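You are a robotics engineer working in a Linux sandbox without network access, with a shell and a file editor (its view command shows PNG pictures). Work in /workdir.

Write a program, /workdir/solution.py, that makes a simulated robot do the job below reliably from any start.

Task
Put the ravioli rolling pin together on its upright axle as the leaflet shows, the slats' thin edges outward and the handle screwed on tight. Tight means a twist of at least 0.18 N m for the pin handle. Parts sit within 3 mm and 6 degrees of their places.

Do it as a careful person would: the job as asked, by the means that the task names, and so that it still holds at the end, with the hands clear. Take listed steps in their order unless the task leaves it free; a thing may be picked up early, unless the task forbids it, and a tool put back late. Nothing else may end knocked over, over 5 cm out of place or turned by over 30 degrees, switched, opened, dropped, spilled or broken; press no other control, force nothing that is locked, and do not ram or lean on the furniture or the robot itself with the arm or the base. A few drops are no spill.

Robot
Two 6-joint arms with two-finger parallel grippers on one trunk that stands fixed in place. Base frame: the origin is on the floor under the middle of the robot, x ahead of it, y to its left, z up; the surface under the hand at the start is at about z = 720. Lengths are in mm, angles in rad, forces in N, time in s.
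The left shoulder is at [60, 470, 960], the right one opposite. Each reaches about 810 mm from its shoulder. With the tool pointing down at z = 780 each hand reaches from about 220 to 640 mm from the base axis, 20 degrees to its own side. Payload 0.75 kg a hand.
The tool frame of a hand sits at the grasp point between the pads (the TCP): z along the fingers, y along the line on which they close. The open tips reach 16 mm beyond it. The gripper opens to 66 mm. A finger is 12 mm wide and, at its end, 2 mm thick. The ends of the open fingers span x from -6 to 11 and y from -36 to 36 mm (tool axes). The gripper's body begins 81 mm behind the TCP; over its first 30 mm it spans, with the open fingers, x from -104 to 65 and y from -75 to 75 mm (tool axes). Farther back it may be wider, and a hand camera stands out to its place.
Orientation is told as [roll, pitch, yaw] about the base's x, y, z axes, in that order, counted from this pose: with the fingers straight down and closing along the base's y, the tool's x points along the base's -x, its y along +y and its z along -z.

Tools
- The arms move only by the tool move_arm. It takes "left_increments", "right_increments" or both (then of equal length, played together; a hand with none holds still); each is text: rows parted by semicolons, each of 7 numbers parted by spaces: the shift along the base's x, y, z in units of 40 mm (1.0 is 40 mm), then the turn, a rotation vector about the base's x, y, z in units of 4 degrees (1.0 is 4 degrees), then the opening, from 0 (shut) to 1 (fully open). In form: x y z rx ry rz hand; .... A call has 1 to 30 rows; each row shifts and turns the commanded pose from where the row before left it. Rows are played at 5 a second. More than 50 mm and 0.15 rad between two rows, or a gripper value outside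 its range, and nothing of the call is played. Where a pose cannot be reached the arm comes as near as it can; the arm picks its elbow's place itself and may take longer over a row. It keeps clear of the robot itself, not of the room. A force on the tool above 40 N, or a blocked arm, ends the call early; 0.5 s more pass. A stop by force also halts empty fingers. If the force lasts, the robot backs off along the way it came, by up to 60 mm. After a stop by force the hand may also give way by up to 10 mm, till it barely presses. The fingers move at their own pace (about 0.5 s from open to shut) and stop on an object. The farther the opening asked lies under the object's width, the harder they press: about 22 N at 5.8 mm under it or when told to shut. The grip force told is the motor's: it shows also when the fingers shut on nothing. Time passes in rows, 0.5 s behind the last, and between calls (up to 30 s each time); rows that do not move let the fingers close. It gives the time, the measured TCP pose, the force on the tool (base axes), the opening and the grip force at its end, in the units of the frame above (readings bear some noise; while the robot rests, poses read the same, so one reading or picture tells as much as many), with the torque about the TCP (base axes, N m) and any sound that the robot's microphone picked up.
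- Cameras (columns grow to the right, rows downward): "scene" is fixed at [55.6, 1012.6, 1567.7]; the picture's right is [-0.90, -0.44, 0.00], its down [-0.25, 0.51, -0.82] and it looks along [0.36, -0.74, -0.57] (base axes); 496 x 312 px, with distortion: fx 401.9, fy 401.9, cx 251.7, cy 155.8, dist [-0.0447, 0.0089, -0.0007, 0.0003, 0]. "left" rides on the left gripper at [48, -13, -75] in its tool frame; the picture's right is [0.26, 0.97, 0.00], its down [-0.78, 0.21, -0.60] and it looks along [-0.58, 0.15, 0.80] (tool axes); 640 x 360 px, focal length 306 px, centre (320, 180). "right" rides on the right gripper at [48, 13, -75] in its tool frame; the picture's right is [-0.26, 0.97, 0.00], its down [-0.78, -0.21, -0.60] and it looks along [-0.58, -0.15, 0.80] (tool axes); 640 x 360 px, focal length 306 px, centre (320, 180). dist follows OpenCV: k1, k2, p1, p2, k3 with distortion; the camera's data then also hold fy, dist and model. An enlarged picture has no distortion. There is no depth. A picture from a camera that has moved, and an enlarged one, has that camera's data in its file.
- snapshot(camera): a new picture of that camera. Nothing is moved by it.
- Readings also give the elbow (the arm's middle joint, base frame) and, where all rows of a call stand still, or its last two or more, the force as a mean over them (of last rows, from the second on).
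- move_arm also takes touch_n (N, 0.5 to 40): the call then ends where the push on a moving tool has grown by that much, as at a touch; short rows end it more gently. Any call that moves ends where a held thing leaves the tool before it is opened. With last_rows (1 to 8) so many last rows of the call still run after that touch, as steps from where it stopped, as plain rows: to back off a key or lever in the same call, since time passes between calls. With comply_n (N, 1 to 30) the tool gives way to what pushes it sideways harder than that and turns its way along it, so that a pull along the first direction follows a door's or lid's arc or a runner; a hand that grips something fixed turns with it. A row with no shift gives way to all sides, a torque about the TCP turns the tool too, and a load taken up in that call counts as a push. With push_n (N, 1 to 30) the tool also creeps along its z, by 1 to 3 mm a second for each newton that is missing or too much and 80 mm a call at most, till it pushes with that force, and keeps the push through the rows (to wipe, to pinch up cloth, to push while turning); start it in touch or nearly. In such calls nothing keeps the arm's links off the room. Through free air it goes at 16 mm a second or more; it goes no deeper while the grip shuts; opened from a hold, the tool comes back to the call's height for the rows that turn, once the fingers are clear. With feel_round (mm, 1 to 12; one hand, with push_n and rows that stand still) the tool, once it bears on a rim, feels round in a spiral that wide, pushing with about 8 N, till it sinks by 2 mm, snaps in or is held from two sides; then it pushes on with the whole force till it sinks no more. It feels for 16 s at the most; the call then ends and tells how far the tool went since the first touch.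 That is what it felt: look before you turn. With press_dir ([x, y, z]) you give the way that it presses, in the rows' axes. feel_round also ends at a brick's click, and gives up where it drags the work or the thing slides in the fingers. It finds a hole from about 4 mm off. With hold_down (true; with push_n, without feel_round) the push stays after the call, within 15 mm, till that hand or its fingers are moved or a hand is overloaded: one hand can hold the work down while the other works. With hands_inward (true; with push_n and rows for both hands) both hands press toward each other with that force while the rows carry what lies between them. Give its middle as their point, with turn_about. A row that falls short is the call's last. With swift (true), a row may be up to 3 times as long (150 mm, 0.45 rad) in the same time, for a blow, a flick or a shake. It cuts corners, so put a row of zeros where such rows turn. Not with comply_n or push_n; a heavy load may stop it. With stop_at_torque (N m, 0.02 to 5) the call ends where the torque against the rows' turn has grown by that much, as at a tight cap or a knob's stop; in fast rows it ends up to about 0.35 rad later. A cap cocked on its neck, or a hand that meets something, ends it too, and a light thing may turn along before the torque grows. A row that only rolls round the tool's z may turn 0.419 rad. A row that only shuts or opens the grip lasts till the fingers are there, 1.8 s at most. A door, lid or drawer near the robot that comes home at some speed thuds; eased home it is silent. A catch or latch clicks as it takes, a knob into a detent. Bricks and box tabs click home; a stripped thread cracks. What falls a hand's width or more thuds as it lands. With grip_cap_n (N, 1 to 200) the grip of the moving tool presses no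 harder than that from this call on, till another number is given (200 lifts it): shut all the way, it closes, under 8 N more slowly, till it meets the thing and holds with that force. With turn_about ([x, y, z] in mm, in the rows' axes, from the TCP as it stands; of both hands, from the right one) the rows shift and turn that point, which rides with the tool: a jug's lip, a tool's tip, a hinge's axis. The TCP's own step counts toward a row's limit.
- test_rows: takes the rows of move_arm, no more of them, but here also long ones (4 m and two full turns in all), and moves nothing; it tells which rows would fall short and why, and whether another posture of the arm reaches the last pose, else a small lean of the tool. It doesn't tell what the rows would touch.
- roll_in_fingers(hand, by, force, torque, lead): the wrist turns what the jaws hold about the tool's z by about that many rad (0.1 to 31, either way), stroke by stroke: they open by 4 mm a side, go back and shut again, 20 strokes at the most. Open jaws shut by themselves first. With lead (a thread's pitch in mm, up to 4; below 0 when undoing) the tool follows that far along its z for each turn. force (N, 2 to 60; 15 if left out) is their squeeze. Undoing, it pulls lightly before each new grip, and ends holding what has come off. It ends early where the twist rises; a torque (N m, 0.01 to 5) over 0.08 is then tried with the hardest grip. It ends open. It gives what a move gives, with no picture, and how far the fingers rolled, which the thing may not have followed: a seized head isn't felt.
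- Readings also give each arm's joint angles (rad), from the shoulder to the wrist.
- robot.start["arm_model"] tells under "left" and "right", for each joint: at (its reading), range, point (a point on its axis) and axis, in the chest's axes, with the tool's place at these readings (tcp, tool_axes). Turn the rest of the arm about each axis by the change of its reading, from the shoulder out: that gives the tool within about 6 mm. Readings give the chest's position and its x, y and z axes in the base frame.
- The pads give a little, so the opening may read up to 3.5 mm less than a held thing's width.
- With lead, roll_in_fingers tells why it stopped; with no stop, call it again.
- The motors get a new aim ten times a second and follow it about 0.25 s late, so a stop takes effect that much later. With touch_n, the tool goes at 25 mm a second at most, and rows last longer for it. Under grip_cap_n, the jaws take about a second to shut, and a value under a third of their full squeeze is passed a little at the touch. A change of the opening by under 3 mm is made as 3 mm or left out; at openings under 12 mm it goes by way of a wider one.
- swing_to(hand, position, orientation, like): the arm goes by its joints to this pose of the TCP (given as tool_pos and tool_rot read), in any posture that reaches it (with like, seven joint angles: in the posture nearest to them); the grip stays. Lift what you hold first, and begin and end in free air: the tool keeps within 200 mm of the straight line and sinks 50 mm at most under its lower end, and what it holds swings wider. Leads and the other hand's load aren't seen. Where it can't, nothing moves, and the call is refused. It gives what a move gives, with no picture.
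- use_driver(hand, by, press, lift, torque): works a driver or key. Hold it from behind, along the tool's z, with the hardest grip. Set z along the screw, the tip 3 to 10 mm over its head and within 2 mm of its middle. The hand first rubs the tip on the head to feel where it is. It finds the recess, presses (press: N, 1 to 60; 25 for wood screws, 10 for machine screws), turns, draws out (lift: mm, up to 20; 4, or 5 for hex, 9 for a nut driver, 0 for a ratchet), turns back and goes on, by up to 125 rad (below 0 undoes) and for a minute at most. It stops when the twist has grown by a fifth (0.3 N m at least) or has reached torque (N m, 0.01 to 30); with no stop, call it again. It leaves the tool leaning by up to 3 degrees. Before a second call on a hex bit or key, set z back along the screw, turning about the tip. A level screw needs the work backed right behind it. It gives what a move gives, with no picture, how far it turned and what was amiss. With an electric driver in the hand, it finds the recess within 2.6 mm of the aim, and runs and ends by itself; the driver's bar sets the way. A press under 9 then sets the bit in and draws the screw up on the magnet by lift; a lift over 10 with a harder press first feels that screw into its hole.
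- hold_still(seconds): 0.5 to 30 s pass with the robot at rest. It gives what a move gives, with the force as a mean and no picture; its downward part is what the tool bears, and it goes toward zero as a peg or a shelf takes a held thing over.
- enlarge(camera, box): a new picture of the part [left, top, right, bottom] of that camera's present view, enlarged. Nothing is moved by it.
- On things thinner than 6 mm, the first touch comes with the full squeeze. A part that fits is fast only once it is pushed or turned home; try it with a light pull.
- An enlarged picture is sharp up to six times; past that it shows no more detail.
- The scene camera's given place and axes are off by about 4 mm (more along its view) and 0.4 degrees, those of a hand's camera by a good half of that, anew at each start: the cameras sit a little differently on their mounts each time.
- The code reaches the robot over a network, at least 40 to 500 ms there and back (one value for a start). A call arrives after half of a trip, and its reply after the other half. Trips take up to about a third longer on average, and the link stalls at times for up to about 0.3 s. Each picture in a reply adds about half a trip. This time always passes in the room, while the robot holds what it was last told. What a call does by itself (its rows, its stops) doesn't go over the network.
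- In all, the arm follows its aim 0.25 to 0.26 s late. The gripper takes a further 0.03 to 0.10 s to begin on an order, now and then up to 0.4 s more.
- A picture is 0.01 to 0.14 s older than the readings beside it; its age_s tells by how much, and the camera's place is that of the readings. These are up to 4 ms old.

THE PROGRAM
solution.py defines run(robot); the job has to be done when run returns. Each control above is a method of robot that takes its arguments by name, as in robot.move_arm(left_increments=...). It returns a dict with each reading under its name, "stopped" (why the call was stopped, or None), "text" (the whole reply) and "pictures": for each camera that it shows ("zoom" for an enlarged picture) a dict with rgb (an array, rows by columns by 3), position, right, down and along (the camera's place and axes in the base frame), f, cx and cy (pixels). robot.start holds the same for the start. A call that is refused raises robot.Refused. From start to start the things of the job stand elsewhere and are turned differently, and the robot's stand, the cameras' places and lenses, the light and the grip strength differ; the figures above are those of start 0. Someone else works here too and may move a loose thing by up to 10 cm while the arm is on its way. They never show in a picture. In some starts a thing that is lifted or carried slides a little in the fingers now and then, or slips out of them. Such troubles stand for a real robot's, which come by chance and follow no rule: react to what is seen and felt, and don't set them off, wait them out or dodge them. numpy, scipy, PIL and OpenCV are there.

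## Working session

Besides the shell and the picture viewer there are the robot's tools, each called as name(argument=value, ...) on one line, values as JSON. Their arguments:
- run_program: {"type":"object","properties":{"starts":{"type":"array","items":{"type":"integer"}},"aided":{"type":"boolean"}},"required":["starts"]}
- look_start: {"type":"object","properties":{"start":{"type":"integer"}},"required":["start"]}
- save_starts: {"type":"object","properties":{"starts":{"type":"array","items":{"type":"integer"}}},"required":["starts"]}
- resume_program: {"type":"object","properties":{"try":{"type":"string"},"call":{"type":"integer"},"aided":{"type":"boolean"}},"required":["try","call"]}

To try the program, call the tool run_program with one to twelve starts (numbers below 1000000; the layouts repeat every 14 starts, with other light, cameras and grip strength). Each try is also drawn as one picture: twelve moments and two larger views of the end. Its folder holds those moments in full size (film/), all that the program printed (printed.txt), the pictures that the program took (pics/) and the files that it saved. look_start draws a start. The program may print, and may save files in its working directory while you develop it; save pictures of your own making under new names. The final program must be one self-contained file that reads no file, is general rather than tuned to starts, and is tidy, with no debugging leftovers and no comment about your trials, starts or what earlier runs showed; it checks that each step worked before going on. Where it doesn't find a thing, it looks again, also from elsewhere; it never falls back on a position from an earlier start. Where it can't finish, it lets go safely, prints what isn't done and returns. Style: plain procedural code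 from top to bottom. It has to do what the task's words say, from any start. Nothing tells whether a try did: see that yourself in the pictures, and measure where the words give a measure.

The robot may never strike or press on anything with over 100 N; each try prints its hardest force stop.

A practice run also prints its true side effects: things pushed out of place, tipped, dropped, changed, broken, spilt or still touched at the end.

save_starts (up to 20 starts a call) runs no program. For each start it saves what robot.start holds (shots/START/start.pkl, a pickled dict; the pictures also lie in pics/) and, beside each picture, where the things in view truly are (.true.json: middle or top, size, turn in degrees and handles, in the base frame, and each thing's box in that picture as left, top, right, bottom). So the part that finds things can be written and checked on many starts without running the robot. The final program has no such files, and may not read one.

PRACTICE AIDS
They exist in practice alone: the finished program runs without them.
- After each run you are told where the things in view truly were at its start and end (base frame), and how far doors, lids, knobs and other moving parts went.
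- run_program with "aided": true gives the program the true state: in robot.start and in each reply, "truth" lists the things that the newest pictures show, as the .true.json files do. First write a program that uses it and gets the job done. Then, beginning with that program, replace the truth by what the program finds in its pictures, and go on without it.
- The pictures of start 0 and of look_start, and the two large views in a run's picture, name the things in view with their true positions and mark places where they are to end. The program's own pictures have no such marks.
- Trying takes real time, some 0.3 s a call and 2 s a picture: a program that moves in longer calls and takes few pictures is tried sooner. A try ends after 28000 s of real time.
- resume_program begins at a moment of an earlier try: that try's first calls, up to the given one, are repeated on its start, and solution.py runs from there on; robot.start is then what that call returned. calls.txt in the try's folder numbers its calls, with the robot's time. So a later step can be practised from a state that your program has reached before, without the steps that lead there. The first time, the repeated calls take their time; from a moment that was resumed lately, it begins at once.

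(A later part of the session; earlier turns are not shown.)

```bash
cd /workdir; cat dev/p6_move.py dev/p7_look.py
```

```text
# ---------------------------------------------------------------- moving the arms

LOAD_BALLS = {
    "disc": np.c_[circle(24, 12), np.zeros(12), np.full(12, 6)],
    "collar": np.c_[circle(24, 12), np.zeros(12), np.full(12, 6)],
    "sleeve": np.array([(0, 0, z, 16) for z in (-8, 8)], float),
    "handle": np.array([(0, 0, z, 16) for z in (-28, -10, 10, 28)], float),
    "slat": np.array([(0, 0, z, 9) for z in range(-70, 71, 14)], float),
}
WIDTHS = {"disc": 58, "collar": 58, "sleeve": 28, "handle": 26, "slat": 14}
JOINT_SCATTER = np.array([1.3, 1.8, 3.5, 4, 3.5, 4]) * 1e-3


class Trouble(Exception):
    """A step did not go as it should."""


def other_hand(hand):
    return HANDS[1 - HANDS.index(hand)]


def load_of(hand):
    return next((thing for thing in THINGS if thing["hand"] == hand), None)


def clearance(hand, joints, gap=None, ignore=(), loaded=False):
    """How far a hand, its arm and, if loaded, what it holds keep from everything, at true joint angles."""
    balls, load, other = hand_balls(ARMS[hand]["gap"] if gap is None else gap), load_of(hand), other_hand(hand)
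    if loaded and load:
        riding = LOAD_BALLS[load["kind"]]
        balls = np.vstack([balls, np.c_[carry(load["frame"], riding[:, :3]), riding[:, 3]]])
    centres, radii = arm_balls(hand, joints, balls)
    distance = room_distance(centres)
    if not things_of("axle"):
        distance = np.minimum(distance, centres[..., 2] - TABLE - AXLE_TOP)
    for thing in THINGS:
        if thing is not load and not any(thing is spared for spared in ignore):
            inside = carry(inverse(thing_pose(thing)), centres)
            distance = np.minimum.reduce([distance] + [block_distance(inside, block) - 2 for block in BLOCKS[thing["kind"]]])
    theirs, sizes = arm_balls(other, true_joints(other), hand_balls(ARMS[other]["gap"]))
    squares = (centres ** 2).sum(axis=-1)[..., None] + (theirs ** 2).sum(axis=-1) - 2 * centres @ theirs.T
    distance = np.minimum(distance, (np.sqrt(np.maximum(squares, 0)) - sizes).min(axis=-1) - 15)
    slack = np.where(radii > 10, 4, 0)
    return (distance - radii - slack).min(axis=-1)


def leads(hand, joints):
    """How far the command must lie from these joint angles to move each joint down (row 0) or up (row 1).

    Gravity makes the soft joints sag, and friction holds them until the command is some way ahead.
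    """
    heights = forward(hand, np.vstack([joints, joints + 1e-4 * np.eye(6)]))[0][:, 2] @ [0, 0, -110, 1]
    levers = (heights[1:] - heights[0]) / 1e-4
    sag = levers * np.array([0, 4.6, 2.6, 10, 7, 0]) * 1e-5
    play = np.array([5.5, 1, 6, 4, 3, 4]) * 1e-3 + abs(levers) * np.array([0, 2.2, 0, 0, 0, 0]) * 1e-5
    return np.array([sag - play, sag + play]) + ARMS[hand]["learnt"]


def commands_along(hand, path):
    """Commands that take the joints along a path of true angles."""
    arm, commands = ARMS[hand], []
    place, went = arm["joints"], np.zeros(6)
    lead = np.zeros(6) if arm["command"] is None else arm["command"] - place
    for joints in np.asarray(path) - joint_errors(hand):
        moving = abs(joints - place) > 4e-4
        went = np.where(moving, np.sign(joints - place), went)
        lead = np.where(moving, np.where(went > 0, *leads(hand, joints)[::-1]), lead)
        place = np.where(moving, joints, place)
        commands.append(place + lead)
    return np.array(commands)


def finish_move(reply, hand, command):
    """Take in a move's reply, and see that it ran to its end and that the hand still has its load."""
    arm, load = ARMS[hand], load_of(hand)
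    take_in(reply)
    arm["command"] = None if reply["stopped"] else command
    if load and arm["gap"] < 0.45 * WIDTHS[load["kind"]]:
        forget(load)
        raise Trouble("the %s slipped out of the fingers" % load["kind"])
    if reply["stopped"]:
        raise Trouble("the %s arm was stopped: %s" % (hand, reply["stopped"]))


def swing(robot, hand, joints):
    """Go to true joint angles by the joints; in two halves where the robot finds no way."""
    command = commands_along(hand, [joints])[0]
    tool = forward(hand, command)[0]
    try:
        reply = robot.swing_to(hand=hand, position=tool[:3, 3].tolist(), like=np.insert(command, 2, 0).tolist(),
                               orientation=Rotation.from_matrix(tool[:3, :3] @ TOOL_DOWN).as_euler("xyz").tolist())
    except robot.Refused as refusal:
        if abs(joints - true_joints(hand)).max() < 0.1:
            raise Trouble("the %s arm can't go on: %s" % (hand, refusal))
        swing(robot, hand, (joints + true_joints(hand)) / 2)
        return swing(robot, hand, joints)
    finish_move(reply, hand, command)


def plan_path(hand, goal, widening):
    """Joint angles to pass on a free way to the goal, or None. Away from its ends the way gets wider, by so many mm a rad."""
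    start, weights = true_joints(hand), [1, 1, 1, 0.5, 0.5, 0.3]
    ends = np.array([start, goal])
    margins = clearance(hand, ends, loaded=True) - 3

    def spare(path):
        wanted = (margins + widening * abs((path[:, None] - ends) * weights).max(axis=2)).min(axis=1)
        return clearance(hand, path, loaded=True) - np.minimum(wanted, 20)

    def free(first, last):
        path = np.linspace(first, last, int(abs((last - first) * weights).max() / 0.025) + 3)
        return all(spare(part).min() > 0 for part in (path[1::6], path))

    if free(start, goal):
        return [goal]
    spread = DICE.uniform(0.05, 0.6, (600, 1))
    vias = start + (goal - start) * DICE.uniform(-0.2, 1.2, (600, 1)).clip(0, 1)
    vias += spread * (DICE.normal(size=(600, 6)) * [0.4, 0.4, 0.5, 0.6, 0.6, 0.6] - [0, 0.8, 0, 0, 0, 0])
    vias = vias[(joint_room(hand, vias) > 0.05) & (abs(vias[:, 4]) < 1.7) & (spare(vias) > 10)]
    reached, reaching = [], []
    for via in vias[np.argsort(np.linalg.norm(vias - start, axis=1) + np.linalg.norm(vias - goal, axis=1))][:200]:
        reached, reaching = reached + [via] * free(start, via), reaching + [via] * free(via, goal)
        pairs = [(via, last) for last in reaching[:-6:-1] if reached and reached[-1] is via]
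        pairs += [(first, via) for first in reached[:-6:-1] if reaching and reaching[-1] is via]
        for first, last in pairs:
            if free(first, last):
                return [first] + [last] * (last is not first) + [goal]
    return None


def travel(robot, hand, goal):
    """Go to true joint angles on a way that keeps clear of everything."""
    path = plan_path(hand, goal, 60) or plan_path(hand, goal, 0)
    if path is None:
        raise Trouble("no free way for the %s arm" % hand)
    for joints in path:
        start = true_joints(hand)
        for share in np.linspace(0, 1, int(abs(joints - start).max() / 0.9) + 2)[1:]:
            swing(robot, hand, start + share * (joints - start))


def follow(hand, joints, tools):
    """The joint angles along tool poses, going on from these, as far as the arm can follow."""
    path = []
    for tool in tools:
        ahead = nearest_posture(hand, tool, joints)
        if ahead is None or joint_room(hand, ahead) < 0.03 or abs(ahead - joints).max() > 0.5:
            break
        joints = ahead
        path.append(joints)
    return np.array(path).reshape(-1, 6)


def straight(start, goal, step):
    """Tool poses on a straight line, at most a step apart."""
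    way = offset(start, goal)
    count = int(max(np.linalg.norm(way[:3]), 250 * np.linalg.norm(way[3:])) / step) + 1
    return [nudge(start, share * way) for share in np.r_[0.3 / count, np.linspace(0, 1, count + 1)[1:]]]


def steps_between(hand, commands):
    """The tool's shifts and turns (base axes) from each command to the next."""
    tools = forward(hand, commands)[0]
    turns = Rotation.from_matrix(tools[1:, :3, :3] @ tools[:-1, :3, :3].transpose(0, 2, 1)).as_rotvec()
    return np.diff(tools[:, :3, 3], axis=0), turns


def play(robot, hand, commands, openings=None):
    """Send joint commands as rows, split where they are too long; the fingers' opening stays unless it is given for each."""
    arm = ARMS[hand]
    way = np.vstack([arm["command"], commands])
    shifts, turns = steps_between(hand, way)
    counts = np.maximum(np.linalg.norm(shifts, axis=1) / 40, np.linalg.norm(turns, axis=1) / 0.14).astype(int) + 1
    commands = np.vstack([np.linspace(last, ahead, count + 1)[1:] for last, ahead, count in zip(way, way[1:], counts)])
    openings = np.repeat(np.broadcast_to(arm["opening"] if openings is None else openings, len(counts)), counts)
    for first in range(0, len(commands), 30):
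        batch = slice(first, first + 30)
        shifts, turns = steps_between(hand, np.vstack([arm["command"], commands[batch]]))
        rows = np.c_[shifts / 40, np.degrees(turns) / 4, openings[batch] / OPEN]
        try:
            reply = robot.move_arm(**{hand + "_increments": "; ".join(" ".join("%.5f" % value for value in row) for row in rows)})
        except robot.Refused as refusal:
            raise Trouble("the %s arm can't go on: %s" % (hand, refusal))
        arm["opening"] = openings[batch][-1]
        finish_move(reply, hand, commands[batch][-1])


def take_command(robot, hand):
    """After a stop the commanded pose is not known: set it anew."""
    if ARMS[hand]["command"] is None:
        swing(robot, hand, true_joints(hand))


def trace(robot, hand, tools):
    """Lead the tool through true poses."""
    take_command(robot, hand)
    path = follow(hand, true_joints(hand), tools)
    if len(path) < len(tools):
        raise Trouble("the %s arm can't reach" % hand)
    commands = commands_along(hand, path)
    play(robot, hand, np.vstack([commands, commands[-1]]))


def glide(robot, hand, goal, step=10):
    trace(robot, hand, straight(tool_pose(hand), goal, step))


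def misses(hand, goal, point, upward):
    """How far a point of the tool is from its goal, and how each joint moves it.

    Height counts by the share upward, and a turn over a lever of 30 mm.
    """
    tool, weights = tool_pose(hand), np.array([1, 1, upward, 30, 30, 30])
    place = carry(tool, point)
    miss = np.r_[carry(goal, point) - place, Rotation.from_matrix(goal[:3, :3] @ tool[:3, :3].T).as_rotvec()]
    return miss * weights, adjoint(shifted(tool, -place)) @ joint_slopes(hand, true_joints(hand)) * weights[:, None]


def distance_to(hand, goal, point, upward):
    return np.linalg.norm(misses(hand, goal, point, upward)[0])


def inch(robot, hand, goal, point, upward, rows=2):
    """A small move by as few joints as pays, for each joint that moves stops a little off.

    Gives each joint's way and how far it fell short.
    """
    take_command(robot, hand)
    arm, options = ARMS[hand], []
    miss, slopes = misses(hand, goal, point, upward)
    for used in list(itertools.product((0, 1), repeat=6))[1:]:
        part = slopes * used
        step = np.linalg.solve(part.T @ part + 15 ** 2 * np.eye(6), part.T @ miss)
        options.append((((miss - part @ step) ** 2).sum() + 0.6 * ((part * JOINT_SCATTER) ** 2).sum(), step))
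    step = min(options, key=lambda option: option[0])[1]
    target = arm["joints"] + step
    down, up = leads(hand, target)
    creeping = np.arange(6) < 2
    resting = np.where(creeping, target + (down + up) / 2, arm["command"])
    pushing = np.where(step == 0, resting, target + np.where(step > 0, up, down))
    ramp = pushing - np.linspace(1, 0, rows + 1)[1:, None] * step
    play(robot, hand, np.vstack([ramp, pushing, np.where(creeping, resting, pushing)]))
    return np.sign(step), target - arm["joints"]


def settle(robot, hand, goal, within, point, upward=1.0):
    """Bring a point of the tool to its goal in free air; what each move misses teaches the joints' leads."""
    arm = ARMS[hand]
    if distance_to(hand, goal, point, 1) > 8:
        glide(robot, hand, goal)
    for _ in range(10):
        if distance_to(hand, goal, point, upward) < within:
            break
        way, short = inch(robot, hand, goal, point, upward)
        shares = np.where([way < 0, way > 0], 0.6, 0.2) * abs(way)
        arm["learnt"] = np.clip(0.93 * arm["learnt"] + shares * short, -0.009, 0.009)


def set_fingers(robot, hand, opening):
    take_command(robot, hand)
    play(robot, hand, np.tile(ARMS[hand]["command"], (2, 1)), opening)


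def relax(robot, hand):
    """Stop pressing: command the place where the arm is."""
    take_command(robot, hand)
    joints = ARMS[hand]["joints"]
    play(robot, hand, np.tile(joints + leads(hand, joints).mean(axis=0), (2, 1)))

# ---------------------------------------------------------------- finding the parts

PARKED = np.array([0.0, -0.5, 1.5, 0.0, 1.4, 0.0])
SURVEY = [("left", (480, 200), -0.5), ("right", (480, -120), 0.5), ("left", (420, 420), 0.2), ("right", (400, -260), -0.2),
          ("left", (380, 120), -1.2), ("right", (400, 0), 1.2), ("left", (620, 330), 0.0), ("right", (620, -150), 0.3),
          ("left", (300, 330), 2.5), ("right", (300, -150), -2.5), ("left", (640, 120), -0.6), ("left", (560, 540), 0.5),
          ("right", (580, -400), -0.3), ("left", (300, 560), 1.5), ("right", (300, -480), -1.5), ("right", (660, 40), 0.9)]


def park(robot, hand):
    if abs(true_joints(hand) - PARKED).max() > 0.1:
        travel(robot, hand, PARKED)


def sight_is_free(eye, point, spare=25):
    ray = point + np.linspace(spare, np.linalg.norm(eye - point), 25)[:, None] * unit(eye - point)
    return all(block_distance(carry(inverse(thing_pose(thing)), ray), block).min() > 3
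               for thing in THINGS for block in BLOCKS[thing["kind"]])


def go_to_see(robot, hand, point, distance, heading, tilt, spare=25):
    """Bring a hand's camera to look at a point, as nearly as can be toward a heading, tilted from straight down."""
    options, mount = [], inverse(camera_in_tool(hand))
    wanted = tool_axes(heading, tilt, False)[:, 2]
    for spread in np.linspace(0, 0.7, 250):
        along = unit(wanted + spread * DICE.normal(size=3))
        axes = tool_axes(np.arctan2(along[1], along[0]), np.arccos(-along[2]), False) @ turn(2, DICE.uniform(-np.pi, np.pi))
        eye = point - distance * (1 + 0.4 * abs(spread * DICE.normal())) * along
        for joints in postures(hand, pose(eye, axes) @ mount):
            if joint_room(hand, joints) > 0.1 and 0.2 < abs(joints[4]) < 1.7:
                cost = 5 * np.linalg.norm(along - wanted) + 2 * np.linalg.norm(eye - point) / distance
                options.append((cost + 0.25 * np.linalg.norm(joints - true_joints(hand)), joints, eye))
    good = (joints for _, joints, eye in sorted(options, key=lambda option: option[0])
            if clearance(hand, joints, loaded=True) > 30 and sight_is_free(eye, point, spare))
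    for joints in itertools.islice(good, 5):
        if plan_path(hand, joints, 0):
            return travel(robot, hand, joints)
    raise Trouble("the %s camera can't get a view" % hand)


def look(robot, hand):
    """Check all things in a hand camera's view, give up those that are gone, and find those not known."""
    view = take_picture(robot, hand)
    observe_all(hand, view)
    for thing in [thing for thing in THINGS if thing["missed"] > 1 and thing["state"] == "loose"]:
        forget(thing)
    discover(hand, view)
    return view


def look_closely(robot, hand, point, radius, things):
    """Fit some things to an enlarged picture of a ball round a point; tells of each whether it was found."""
    view = take_picture(robot, hand, point, radius)
    return [observe(hand, view, thing) for thing in things]


def find_facing(view, slat):
    """Tell from a close view of a slat's top which way its thin edge faces. False where no slat is there."""
    (guess, spread, _), blockers = expected("left", slat), blockers_for("left", slat)
    fits = []
    for quarter in range(4):
        spin = pose(axes=turn(2, quarter * np.pi / 2))
        fit = fit_shape(view, SHAPES["slat"], guess @ spin, adjoint(inverse(spin)) @ spread @ adjoint(inverse(spin)).T, blockers)
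        fits.append((fit["share"] if fit else 0, quarter))
    fits.sort(reverse=True)
    say("facing", np.round(np.array(fits) * 100))
    if fits[0][0] > 0.55 and fits[0][0] > 1.15 * fits[1][0]:
        jostle([slat], slat["frame"], doubts(0, 0), fits[0][1] * np.pi / 2)
        slat["facing"] = observe("left", view, slat)
    return slat["facing"]


def read_holder(robot):
    """Find out which of the holder's sockets hold a slat, and how each faces."""
    for heading in (-1.2, -0.3, -2.0):
        unknown = [slat for slat in things_of("slat", "stored") if not slat["facing"]]
        if not unknown:
            break
        holder = things_of("holder")[0]
        go_to_see(robot, "left", carry(holder["frame"], [0, 0, 160]), 160, heading, 0.3, 60)
        look(robot, "left")
        for slat in unknown:
            find_facing(take_picture(robot, "left", carry(slat["frame"], [0, 0, 73]), 15), slat)
    for slat in [slat for slat in things_of("slat", "stored") if not slat["facing"]]:
        forget(slat)


def missing_kinds():
    return [kind for kind, count in WANTED.items() if len(things_of(kind)) < count]


def look_over(robot, hand, place, heading, distance):
    """Look down at a place on the table, if the hand's camera can get there."""
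    if ARMS[hand]["opening"] < OPEN and not load_of(hand):
        set_fingers(robot, hand, OPEN)
    if not load_of(other_hand(hand)) and np.hypot(*(tool_pose(other_hand(hand))[:2, 3] - place)) < 350:
        park(robot, other_hand(hand))
    try:
        go_to_see(robot, hand, np.r_[place, TABLE + 30], distance, heading, 0.45, 150)
    except Trouble:
        return
    look(robot, hand)


def survey(robot, least=0):
    """Look over the table until everything is found: where things were lost, then from at least so many other places."""
    near = [(HANDS[int(place[1] < 0)], place, heading) for heading in (0.0, 1.0, -1.0) for place in LOST]
    for number, (hand, place, heading) in enumerate(near + SURVEY):
        if number >= least and not missing_kinds():
            break
        look_over(robot, hand, place, heading, 400 if number < 6 or not things_of("axle") else 300)
    LOST.clear()
```

```bash
cd /workdir; sed -n 1,380p dev/p8_work.py
```

```text
# ---------------------------------------------------------------- planning grips

PAD = np.array([2.0, 0.0, 11.5])
OPENINGS = {"disc": OPEN, "collar": OPEN, "sleeve": 52, "handle": 52, "slat": 34}
RELEASES = dict(OPENINGS, slat=22)
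HALF_LENGTHS = {"disc": 4, "collar": 4, "sleeve": 20, "handle": 40, "slat": 76}
HOVER = 50 * UP
SLAT_LEANS = (55, 62, 70, 78)


def tool_for(point, azimuth, lean, camera_above):
    """The tool pose that has the pads at a point."""
    return pose(point, tool_axes(azimuth, lean, camera_above)) @ pose(-PAD)


def over_table(tool, kind):
    """A tool pose at a part, raised till the open fingers' ends clear the table."""
    corners = [(x, side * OPENINGS[kind] / 2, 16) for x in (-1.8, 9) for side in (1, -1)]
    return shifted(tool, UP * max(0, TABLE + 1.2 - carry(tool, corners)[:, 2].min()))


def grips(thing):
    """Tool poses at which the jaws could take a thing from the table or the holder."""
    frame, kind = thing["frame"], thing["kind"]
    across, along = np.arctan2(frame[1, 1], frame[0, 1]), np.arctan2(frame[1, 2], frame[0, 2])
    if thing["state"] == "stored":
        holds, leans = [(carry(frame, [0, 0, 62]), across)], SLAT_LEANS
    elif abs(frame[2, 2]) > 0.7:
        point = frame[:3, 3] + {"sleeve": 5, "handle": 8}.get(kind, 0) * UP
        holds = [(point, azimuth) for azimuth in np.radians(np.arange(0, 360, 7.5))]
        leans = {"sleeve": (45, 38, 30, 20), "handle": (50, 60, 70)}.get(kind, (40, 47, 35, 30, 25, 15))
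    elif kind == "slat":
        holds, leans = [(carry(frame, [0, 0, -60]), along), (carry(frame, [0, 0, 60]), along + np.pi)], (10, 20, 30)
    else:
        holds = [(carry(frame, [0, 0, 8 * (kind == "handle")]), along + side) for side in (0, np.pi)]
        leans = (1, 10, 20, 30, 40)
    for (point, azimuth), lean, camera_above in itertools.product(holds, np.radians(leans), (True, False)):
        yield over_table(tool_for(point, azimuth, lean, camera_above), kind)


def comfort(hand, path):
    """From 0 to 1: how well joint angles keep off their limits and off a straight wrist."""
    wrist = abs(path[:, 4])
    return np.clip(min(joint_room(hand, path).min() / 0.3, (wrist.min() - 0.12) / 0.3, (1.85 - wrist.max()) / 0.2), 0, 1)


def easiest_path(hand, tools):
    """The easiest joint angles along tool poses, with their comfort."""
    best = (0, None)
    for joints in postures(hand, tools[0]):
        if joint_room(hand, joints) > 0.05:
            path = follow(hand, joints, tools)
            if len(path) == len(tools) and comfort(hand, path) > best[0]:
                best = (comfort(hand, path), path)
    return best


def way_down(hand, tool, height, count):
    return easiest_path(hand, [shifted(tool, lift * UP) for lift in np.linspace(height, 0, count)])


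def lift_for(thing):
    """How far a thing must rise to be free of the holder, the axle or the table."""
    if thing["state"] == "stored":
        return 90
    place = carry(inverse(axle_pose()), thing_pose(thing)[:3, 3])
    return max(50, (np.hypot(*place[:2]) < 40) * (AXLE_TOP + 20 + HALF_LENGTHS[thing["kind"]] - place[2]))


def rate_approach(hand, thing, tool, gone=()):
    """How good the way from above to a tool pose at a thing is (0 for none), and the joint angles above."""
    lift = 50 if thing["hand"] else lift_for(thing)
    ease, path = way_down(hand, tool, lift, int(lift / 12))
    if ease == 0:
        return 0, None
    room = clearance(hand, path, OPENINGS[thing["kind"]], [thing, *gone])
    if room.min() < 0.3 or room[0] < 8:
        return 0, None
    return ease * (1 + 0.5 * (clearance(hand, path, OPENINGS[thing["kind"]] + 12, [thing, *gone]).min() > 0.3)), path[0]


def free_notches():
    """The turns about the axle of the notches that hold no slat yet."""
    taken = [slat["seat"][:3, 0] for slat in things_of("slat", "placed")]
    return [yaw for yaw in np.arange(4) * np.pi / 2 if all(turn(2, yaw)[:, 0] @ side < 0.5 for side in taken)]


def flips(kind):
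    """The turns end for end after which a part looks the same."""
    return [np.eye(3)] + [turn(0, np.pi)] * (kind != "handle")


def seats(kind, height):
    """All poses in the axle's axes at which a part is in its place."""
    yaws = free_notches() if kind == "slat" else np.radians(np.arange(0, 360, 90 if kind == "disc" else 7.5))
    place = [NOTCH_RADIUS * (kind == "slat"), 0, height]
    return [pose(axes=turn(2, yaw)) @ pose(place, flip) for yaw in yaws for flip in flips(kind)]


def rate_seat(hand, thing, seat, held, known):
    """How good the way down the axle is for a part held like that: rating, joint angles above, and drop left."""
    tool = axle_pose() @ seat @ inverse(held)
    key = tuple(np.round(np.r_[tool[:3, :3].ravel() * 25, tool[2, 3] / 30]))
    if key not in known:
        known[key] = (0, None, 0)
        lift = AXLE_TOP + 20 + HALF_LENGTHS[thing["kind"]] - seat[2, 3]
        ease, path = way_down(hand, tool, lift, 12) if tool[2, 2] < 0.4 else (0, None)
        if ease > 0:
            room = np.minimum.accumulate(clearance(hand, path, RELEASES[thing["kind"]], [thing]))
            drop = lift * min(1, (room < 1).sum() / 11)
            if drop < max(lift - 70, 1):
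                known[key] = (ease + 0.6 * (tool[2, 0] > 0) + 0.5 * (1 - drop / 150) + 0.01 * min(room[-1], 15), path[0], drop)
    return known[key]


def best_seat(hand, thing, height, held, known):
    options = [(*rate_seat(hand, thing, seat, held, known), seat) for seat in seats(thing["kind"], height)]
    return max(options, key=lambda option: option[0])


def plan_pick(hand, thing, height=None):
    """The best grip on a thing, for its place at a height of the axle if given: rating, grip, joint angles above."""
    best, known = (0, None, None), {}
    for tool in grips(thing):
        rating, joints = rate_approach(hand, thing, tool)
        if rating > 0 and height is None:
            rating *= 1 + 0.3 * (tool[2, 0] > 0) - 0.2 * tool[2, 2]
        elif rating > 0:
            rating *= best_seat(hand, thing, height, inverse(tool) @ thing["frame"], known)[0]
        if rating > best[0]:
            best = (rating, inverse(thing["frame"]) @ tool, joints)
    return best


# ---------------------------------------------------------------- picking up and putting down


def shut(robot, hand, width, what):
    set_fingers(robot, hand, 0)
    set_fingers(robot, hand, 0)
    say("gap", what, ARMS[hand]["gap"], robot.last[hand + "_grasp_force"])
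    if not -5.5 < ARMS[hand]["gap"] - width < 2.5:
        set_fingers(robot, hand, min(width + 24, OPEN))
        raise Trouble("the fingers did not get hold of the %s" % what)


def grasp(robot, hand, thing):
    """Shut the fingers on a thing, which centres it between them."""
    shut(robot, hand, WIDTHS[thing["kind"]], thing["kind"])
    held = inverse(tool_pose(hand)) @ thing_pose(thing)
    held[1, 3] -= carry(held, [0, 0, (inverse(held) @ np.r_[PAD, 1])[2]])[1]
    put(thing, tool_pose(hand) @ held, doubts(1.0, 0.04), hand)
    thing["state"] = "held"


def see_load(robot, thing, eye, point=None, radius=None):
    """Find how a thing lies in the fingers, also after a slide."""
    point = thing_pose(thing)[:3, 3] if point is None else point
    view = take_picture(robot, eye, point, radius or max(HALF_LENGTHS[thing["kind"]] + 8, 34))
    pivot = inverse(thing["frame"]) @ pose(PAD)
    for shift, angle in ((0.2, 0.006), (2, 0.06), (6, 0.2)):
        loosen(thing, adjoint(pivot) @ doubts(shift, angle) @ adjoint(pivot).T)
        if observe(eye, view, thing):
            return view
    raise Trouble("the %s is not to be seen in the fingers" % thing["kind"])


def give_up_place(thing):
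    """A thing is not where it was: forget it, and for a slat in the holder all of the holder."""
    for gone in holder_and_slats() if thing["state"] == "stored" else [thing]:
        forget(gone)
    raise Trouble("the %s is not where it was" % thing["kind"])


def approach(robot, hand, thing, grip, above):
    """Bring the open fingers down round a thing, looking at it on the way."""
    lift = lift_for(thing)
    travel(robot, hand, above)
    set_fingers(robot, hand, OPEN)
    if lift > 50:
        glide(robot, hand, shifted(thing["frame"] @ grip, HOVER))
    look(robot, hand)
    if thing["missed"]:
        glide(robot, hand, shifted(thing["frame"] @ grip, lift * UP))
        give_up_place(thing)
    if OPENINGS[thing["kind"]] < OPEN:
        set_fingers(robot, hand, OPENINGS[thing["kind"]])
    for height in (16, 2):
        settle(robot, hand, shifted(thing["frame"] @ grip, height * UP), 2, PAD)
        if look_closely(robot, hand, carry(thing["frame"] @ grip, PAD), 36, [thing]) == [False]:
            glide(robot, hand, shifted(tool_pose(hand), lift * UP))
            give_up_place(thing)
    settle(robot, hand, thing["frame"] @ grip, 1.0, PAD)


def pick(robot, hand, thing, grip, above):
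    lift, stored = lift_for(thing), thing["state"] == "stored"
    approach(robot, hand, thing, grip, above)
    try:
        grasp(robot, hand, thing)
    finally:
        glide(robot, hand, shifted(tool_pose(hand), lift * UP), 6)
    if stored:
        holder = things_of("holder")[0]
        jostle(holder_and_slats(), holder["frame"], table_doubt(holder["frame"], 2, 0.03))


def back_off(robot, hand, distance=55):
    """Draw the fingers back and up, by the freest straight way."""
    tool, options = tool_pose(hand), []
    level = unit(tool[:3, 2] * [1, 1, 0])
    for direction in (-tool[:3, 2], unit(UP - level), UP, -level, unit(0.4 * UP - level)):
        tools = straight(tool, shifted(tool, distance * direction), 8)
        path = follow(hand, true_joints(hand), tools)
        if len(path) == len(tools):
            options.append((np.minimum(clearance(hand, path), 20).sum(), tools))
    if options:
        trace(robot, hand, max(options, key=lambda option: option[0])[1])


def put_down(robot, hand, thing):
    """Set a held thing on a free spot of the table that both arms reach."""
    see_load(robot, thing, hand)
    _, height, axes, _ = min((rest for rest in RESTS if rest[0] == thing["kind"]),
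                             key=lambda rest: abs(abs(rest[2][2, 2]) - abs(thing_pose(thing)[2, 2])))
    options = []
    for x, y in DICE.uniform([300, -120], [470, 200], (60, 2)):
        room = min(np.hypot(*(thing_pose(other)[:2, 3] - [x, y])) - 45 * (other["state"] != "loose") for other in THINGS if other is not thing)
        options.append((min(room, 110) - 0.2 * np.hypot(x - 380, y - 60), x, y))
    for _, x, y in sorted(options, reverse=True):
        frames = [pose([x, y, TABLE + height], turn(2, yaw) @ axes @ flip)
                  for yaw in np.radians(np.arange(0, 360, 15)) for flip in flips(thing["kind"])]
        tools = [over_table(shifted(frame @ inverse(thing["frame"]), UP), thing["kind"]) for frame in frames]
        rating, above, frame = max(((*rate_approach(hand, thing, tool), frame) for tool, frame in zip(tools, frames)),
                                   key=lambda option: option[0])
        if rating > 0.8:
            break
    else:
        raise Trouble("no free spot for the %s" % thing["kind"])
    travel(robot, hand, above)
    look(robot, hand)
    see_load(robot, thing, hand)
    glide(robot, hand, shifted(frame @ inverse(thing["frame"]), 6 * UP))
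    glide(robot, hand, shifted(frame @ inverse(thing["frame"]), -4 * UP), 4)
    say("touch", thing_pose(thing)[2, 3] - frame[2, 3])
    frame[:2, 3] = thing_pose(thing)[:2, 3]
    relax(robot, hand)
    put(thing, frame, table_doubt(frame, 2, 0.05))
    thing["state"] = "loose"
    set_fingers(robot, hand, OPENINGS[thing["kind"]])
    glide(robot, hand, shifted(tool_pose(hand), HOVER))
    look(robot, hand)


# ---------------------------------------------------------------- getting at the parts

HOLDER_MOVED = np.zeros(3)
HOLDER_SHIFT, HOLDER_TURN, EASY = 38, 0.38, 0.6
DRAG_DEPTH = 68 * UP


def holder_motion(step):
    """The motion, in the base's axes, that shifts the holder by step[:2] and turns it by step[2]."""
    middle = things_of("holder")[0]["frame"][:3, 3]
    return pose(middle + [*step[:2], 0], turn(2, step[2])) @ pose(-middle)


def ease_of_taking(thing, gone):
    """How good the best grip on a thing is, up to EASY, without the things that will be gone by then."""
    best = 0
    for hand in HANDS[:1 if thing["kind"] == "slat" else 2]:
        for tool in grips(thing):
            best = max(best, rate_approach(hand, thing, tool, gone)[0])
            if best > EASY:
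                return EASY
    return best


def ease_after(step, things, gone):
    """How well the hardest of some things could be taken after a step of the holder; 0 where it would hit something."""
    group, motion = holder_and_slats(), holder_motion(step)
    frames = [member["frame"] for member in group]
    rim = ring(fourfold([(50, y) for y in range(-50, 50, 10)]), 5)
    rim = np.vstack([carry(holder_motion(share * step) @ frames[0], rim) for share in (0.5, 1)])
    for thing in things_of(None, "loose") + things_of("axle"):
        if step.any() and block_distance(carry(inverse(thing["frame"]), rim), BLOCKS[thing["kind"]][0]).min() < 8:
            return 0
    for member in group:
        member["frame"] = motion @ member["frame"]
    ease = min(ease_of_taking(thing, gone) for thing in things)
    for member, frame in zip(group, frames):
        member["frame"] = frame
    return ease


def plan_drag(step):
    """The best grip on a slat by which to drag the holder a step: rating, slat, grip and joint angles above.

    The jaws close across the slat's two edges, or less firmly on the flanks of its thick edge.
    """
    best = (0, None, None, None)
    for slat, quarter, lean, camera_above in itertools.product(things_of("slat", "stored"), range(4), SLAT_LEANS, (True, False)):
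        point, firmness = (carry(slat["frame"], [0, 0, 62]), 1) if quarter % 2 else (carry(slat["frame"], [-5, 0, 62]), 0.5)
        tool = tool_for(point, yaw_of(slat["frame"]) + quarter * np.pi / 2, np.radians(lean), camera_above)
        rating, above = rate_approach("left", slat, tool)
        low, end = shifted(tool, -DRAG_DEPTH), holder_motion(step) @ shifted(tool, -DRAG_DEPTH)
        down = straight(shifted(tool, lift_for(slat) * UP), low, 20)
        tools = down + straight(low, end, 15) + straight(end, shifted(end, DRAG_DEPTH + HOVER), 20)
        path = follow("left", above, tools) if rating else []
        if (len(path) == len(tools) and firmness * comfort("left", path) > best[0]
                and clearance("left", path[:len(down)], OPENINGS["slat"], [slat]).min() > 1
                and clearance("left", path, OPENINGS["slat"], holder_and_slats()).min() > 3):
            best = (firmness * comfort("left", path), slat, inverse(slat["frame"]) @ tool, above)
    return best


def drag_holder(robot, step, slat, grip, above):
    """Take a slat just over its socket and draw the holder along by it."""
    approach(robot, "left", slat, grip, above)
    glide(robot, "left", shifted(tool_pose("left"), -DRAG_DEPTH), 6)
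    shut(robot, "left", 13, "slat")
    holder, before = things_of("holder")[0], tool_pose("left")
    glide(robot, "left", holder_motion(step) @ before, 4)
    relax(robot, "left")
    motion, first = tool_pose("left") @ inverse(before), holder["frame"]
    jostle(holder_and_slats(), first, table_doubt(first, 4, 0.08), yaw_of(motion))
    for member in holder_and_slats():
        member["frame"] = shifted(member["frame"], (motion @ first - first)[:3, 3] * [1, 1, 0])
    for member in things_of("slat", "stored"):
        loosen(member, doubts([0.6, 0.6, 0.2], [0.012, 0.012, 0.04]))
    set_fingers(robot, "left", OPENINGS["slat"])
    glide(robot, "left", shifted(tool_pose("left"), DRAG_DEPTH + HOVER), 6)
    set_fingers(robot, "left", OPEN)
    look(robot, "left")
    HOLDER_MOVED[:] += [*(holder["frame"] - first)[:2, 3], yaw_of(holder["frame"] @ inverse(first))]
    say("dragged", step * [1, 1, 57], HOLDER_MOVED * [1, 1, 57], holder["missed"], against_truth())


def make_room(robot, things, gone):
    """Where the hardest of some things is awkward to take, shift the holder a little, if that helps."""
    now = ease_after(np.zeros(3), things, gone) if things_of("slat", "stored") else EASY
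    if now == EASY:
        return
    read_holder(robot)
    toward = unit((ARMS["left"]["shoulder"] - things_of("holder")[0]["frame"][:3, 3])[:2])
    shifts = [np.zeros(2)] + [HOLDER_SHIFT * turn(2, angle)[:2, :2] @ toward for angle in (0, 0.7, -0.7, 1.4, -1.4)]
    steps = [np.r_[shift, angle] - HOLDER_MOVED for angle in (0, HOLDER_TURN, -HOLDER_TURN) for shift in shifts]
    for ease, step in sorted(((ease_after(step, things, gone), step) for step in steps), key=lambda option: -option[0]):
        say("room", float(now), float(ease), step * [1, 1, 57])
        if ease < now + 0.1:
            return
        rating, *drag = plan_drag(step)
        if rating > 0.2:
            return drag_holder(robot, step, *drag)


def best_pick(hands, things, height=None):
    """The best of all grips of these hands on these things: rating, hand, thing, grip, joint angles above."""
    plans = [(plan_pick(hand, thing, height), hand, thing) for thing in things for hand in hands]
    (rating, grip, above), hand, thing = max(plans, key=lambda plan: plan[0][0])
    return rating, hand, thing, grip, above


def fetch(robot, kind, height):
    """Get a part of this kind into the left hand, held so that it can go to its place. Awkward ones are first moved nearer."""
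    if load_of("left"):
        return load_of("left")
    for attempt in range(5):
        if LOST or not things_of(kind, "loose", "stored"):
            survey(robot)
        park(robot, "right")
        if kind == "slat":
            read_holder(robot)
        loose = things_of(kind, "loose", "stored")
        if not loose:
            raise Trouble("no %s is to be found" % kind)
        if kind == "slat":
            make_room(robot, things_of(None, "loose", "stored"), things_of("slat", "stored"))
```

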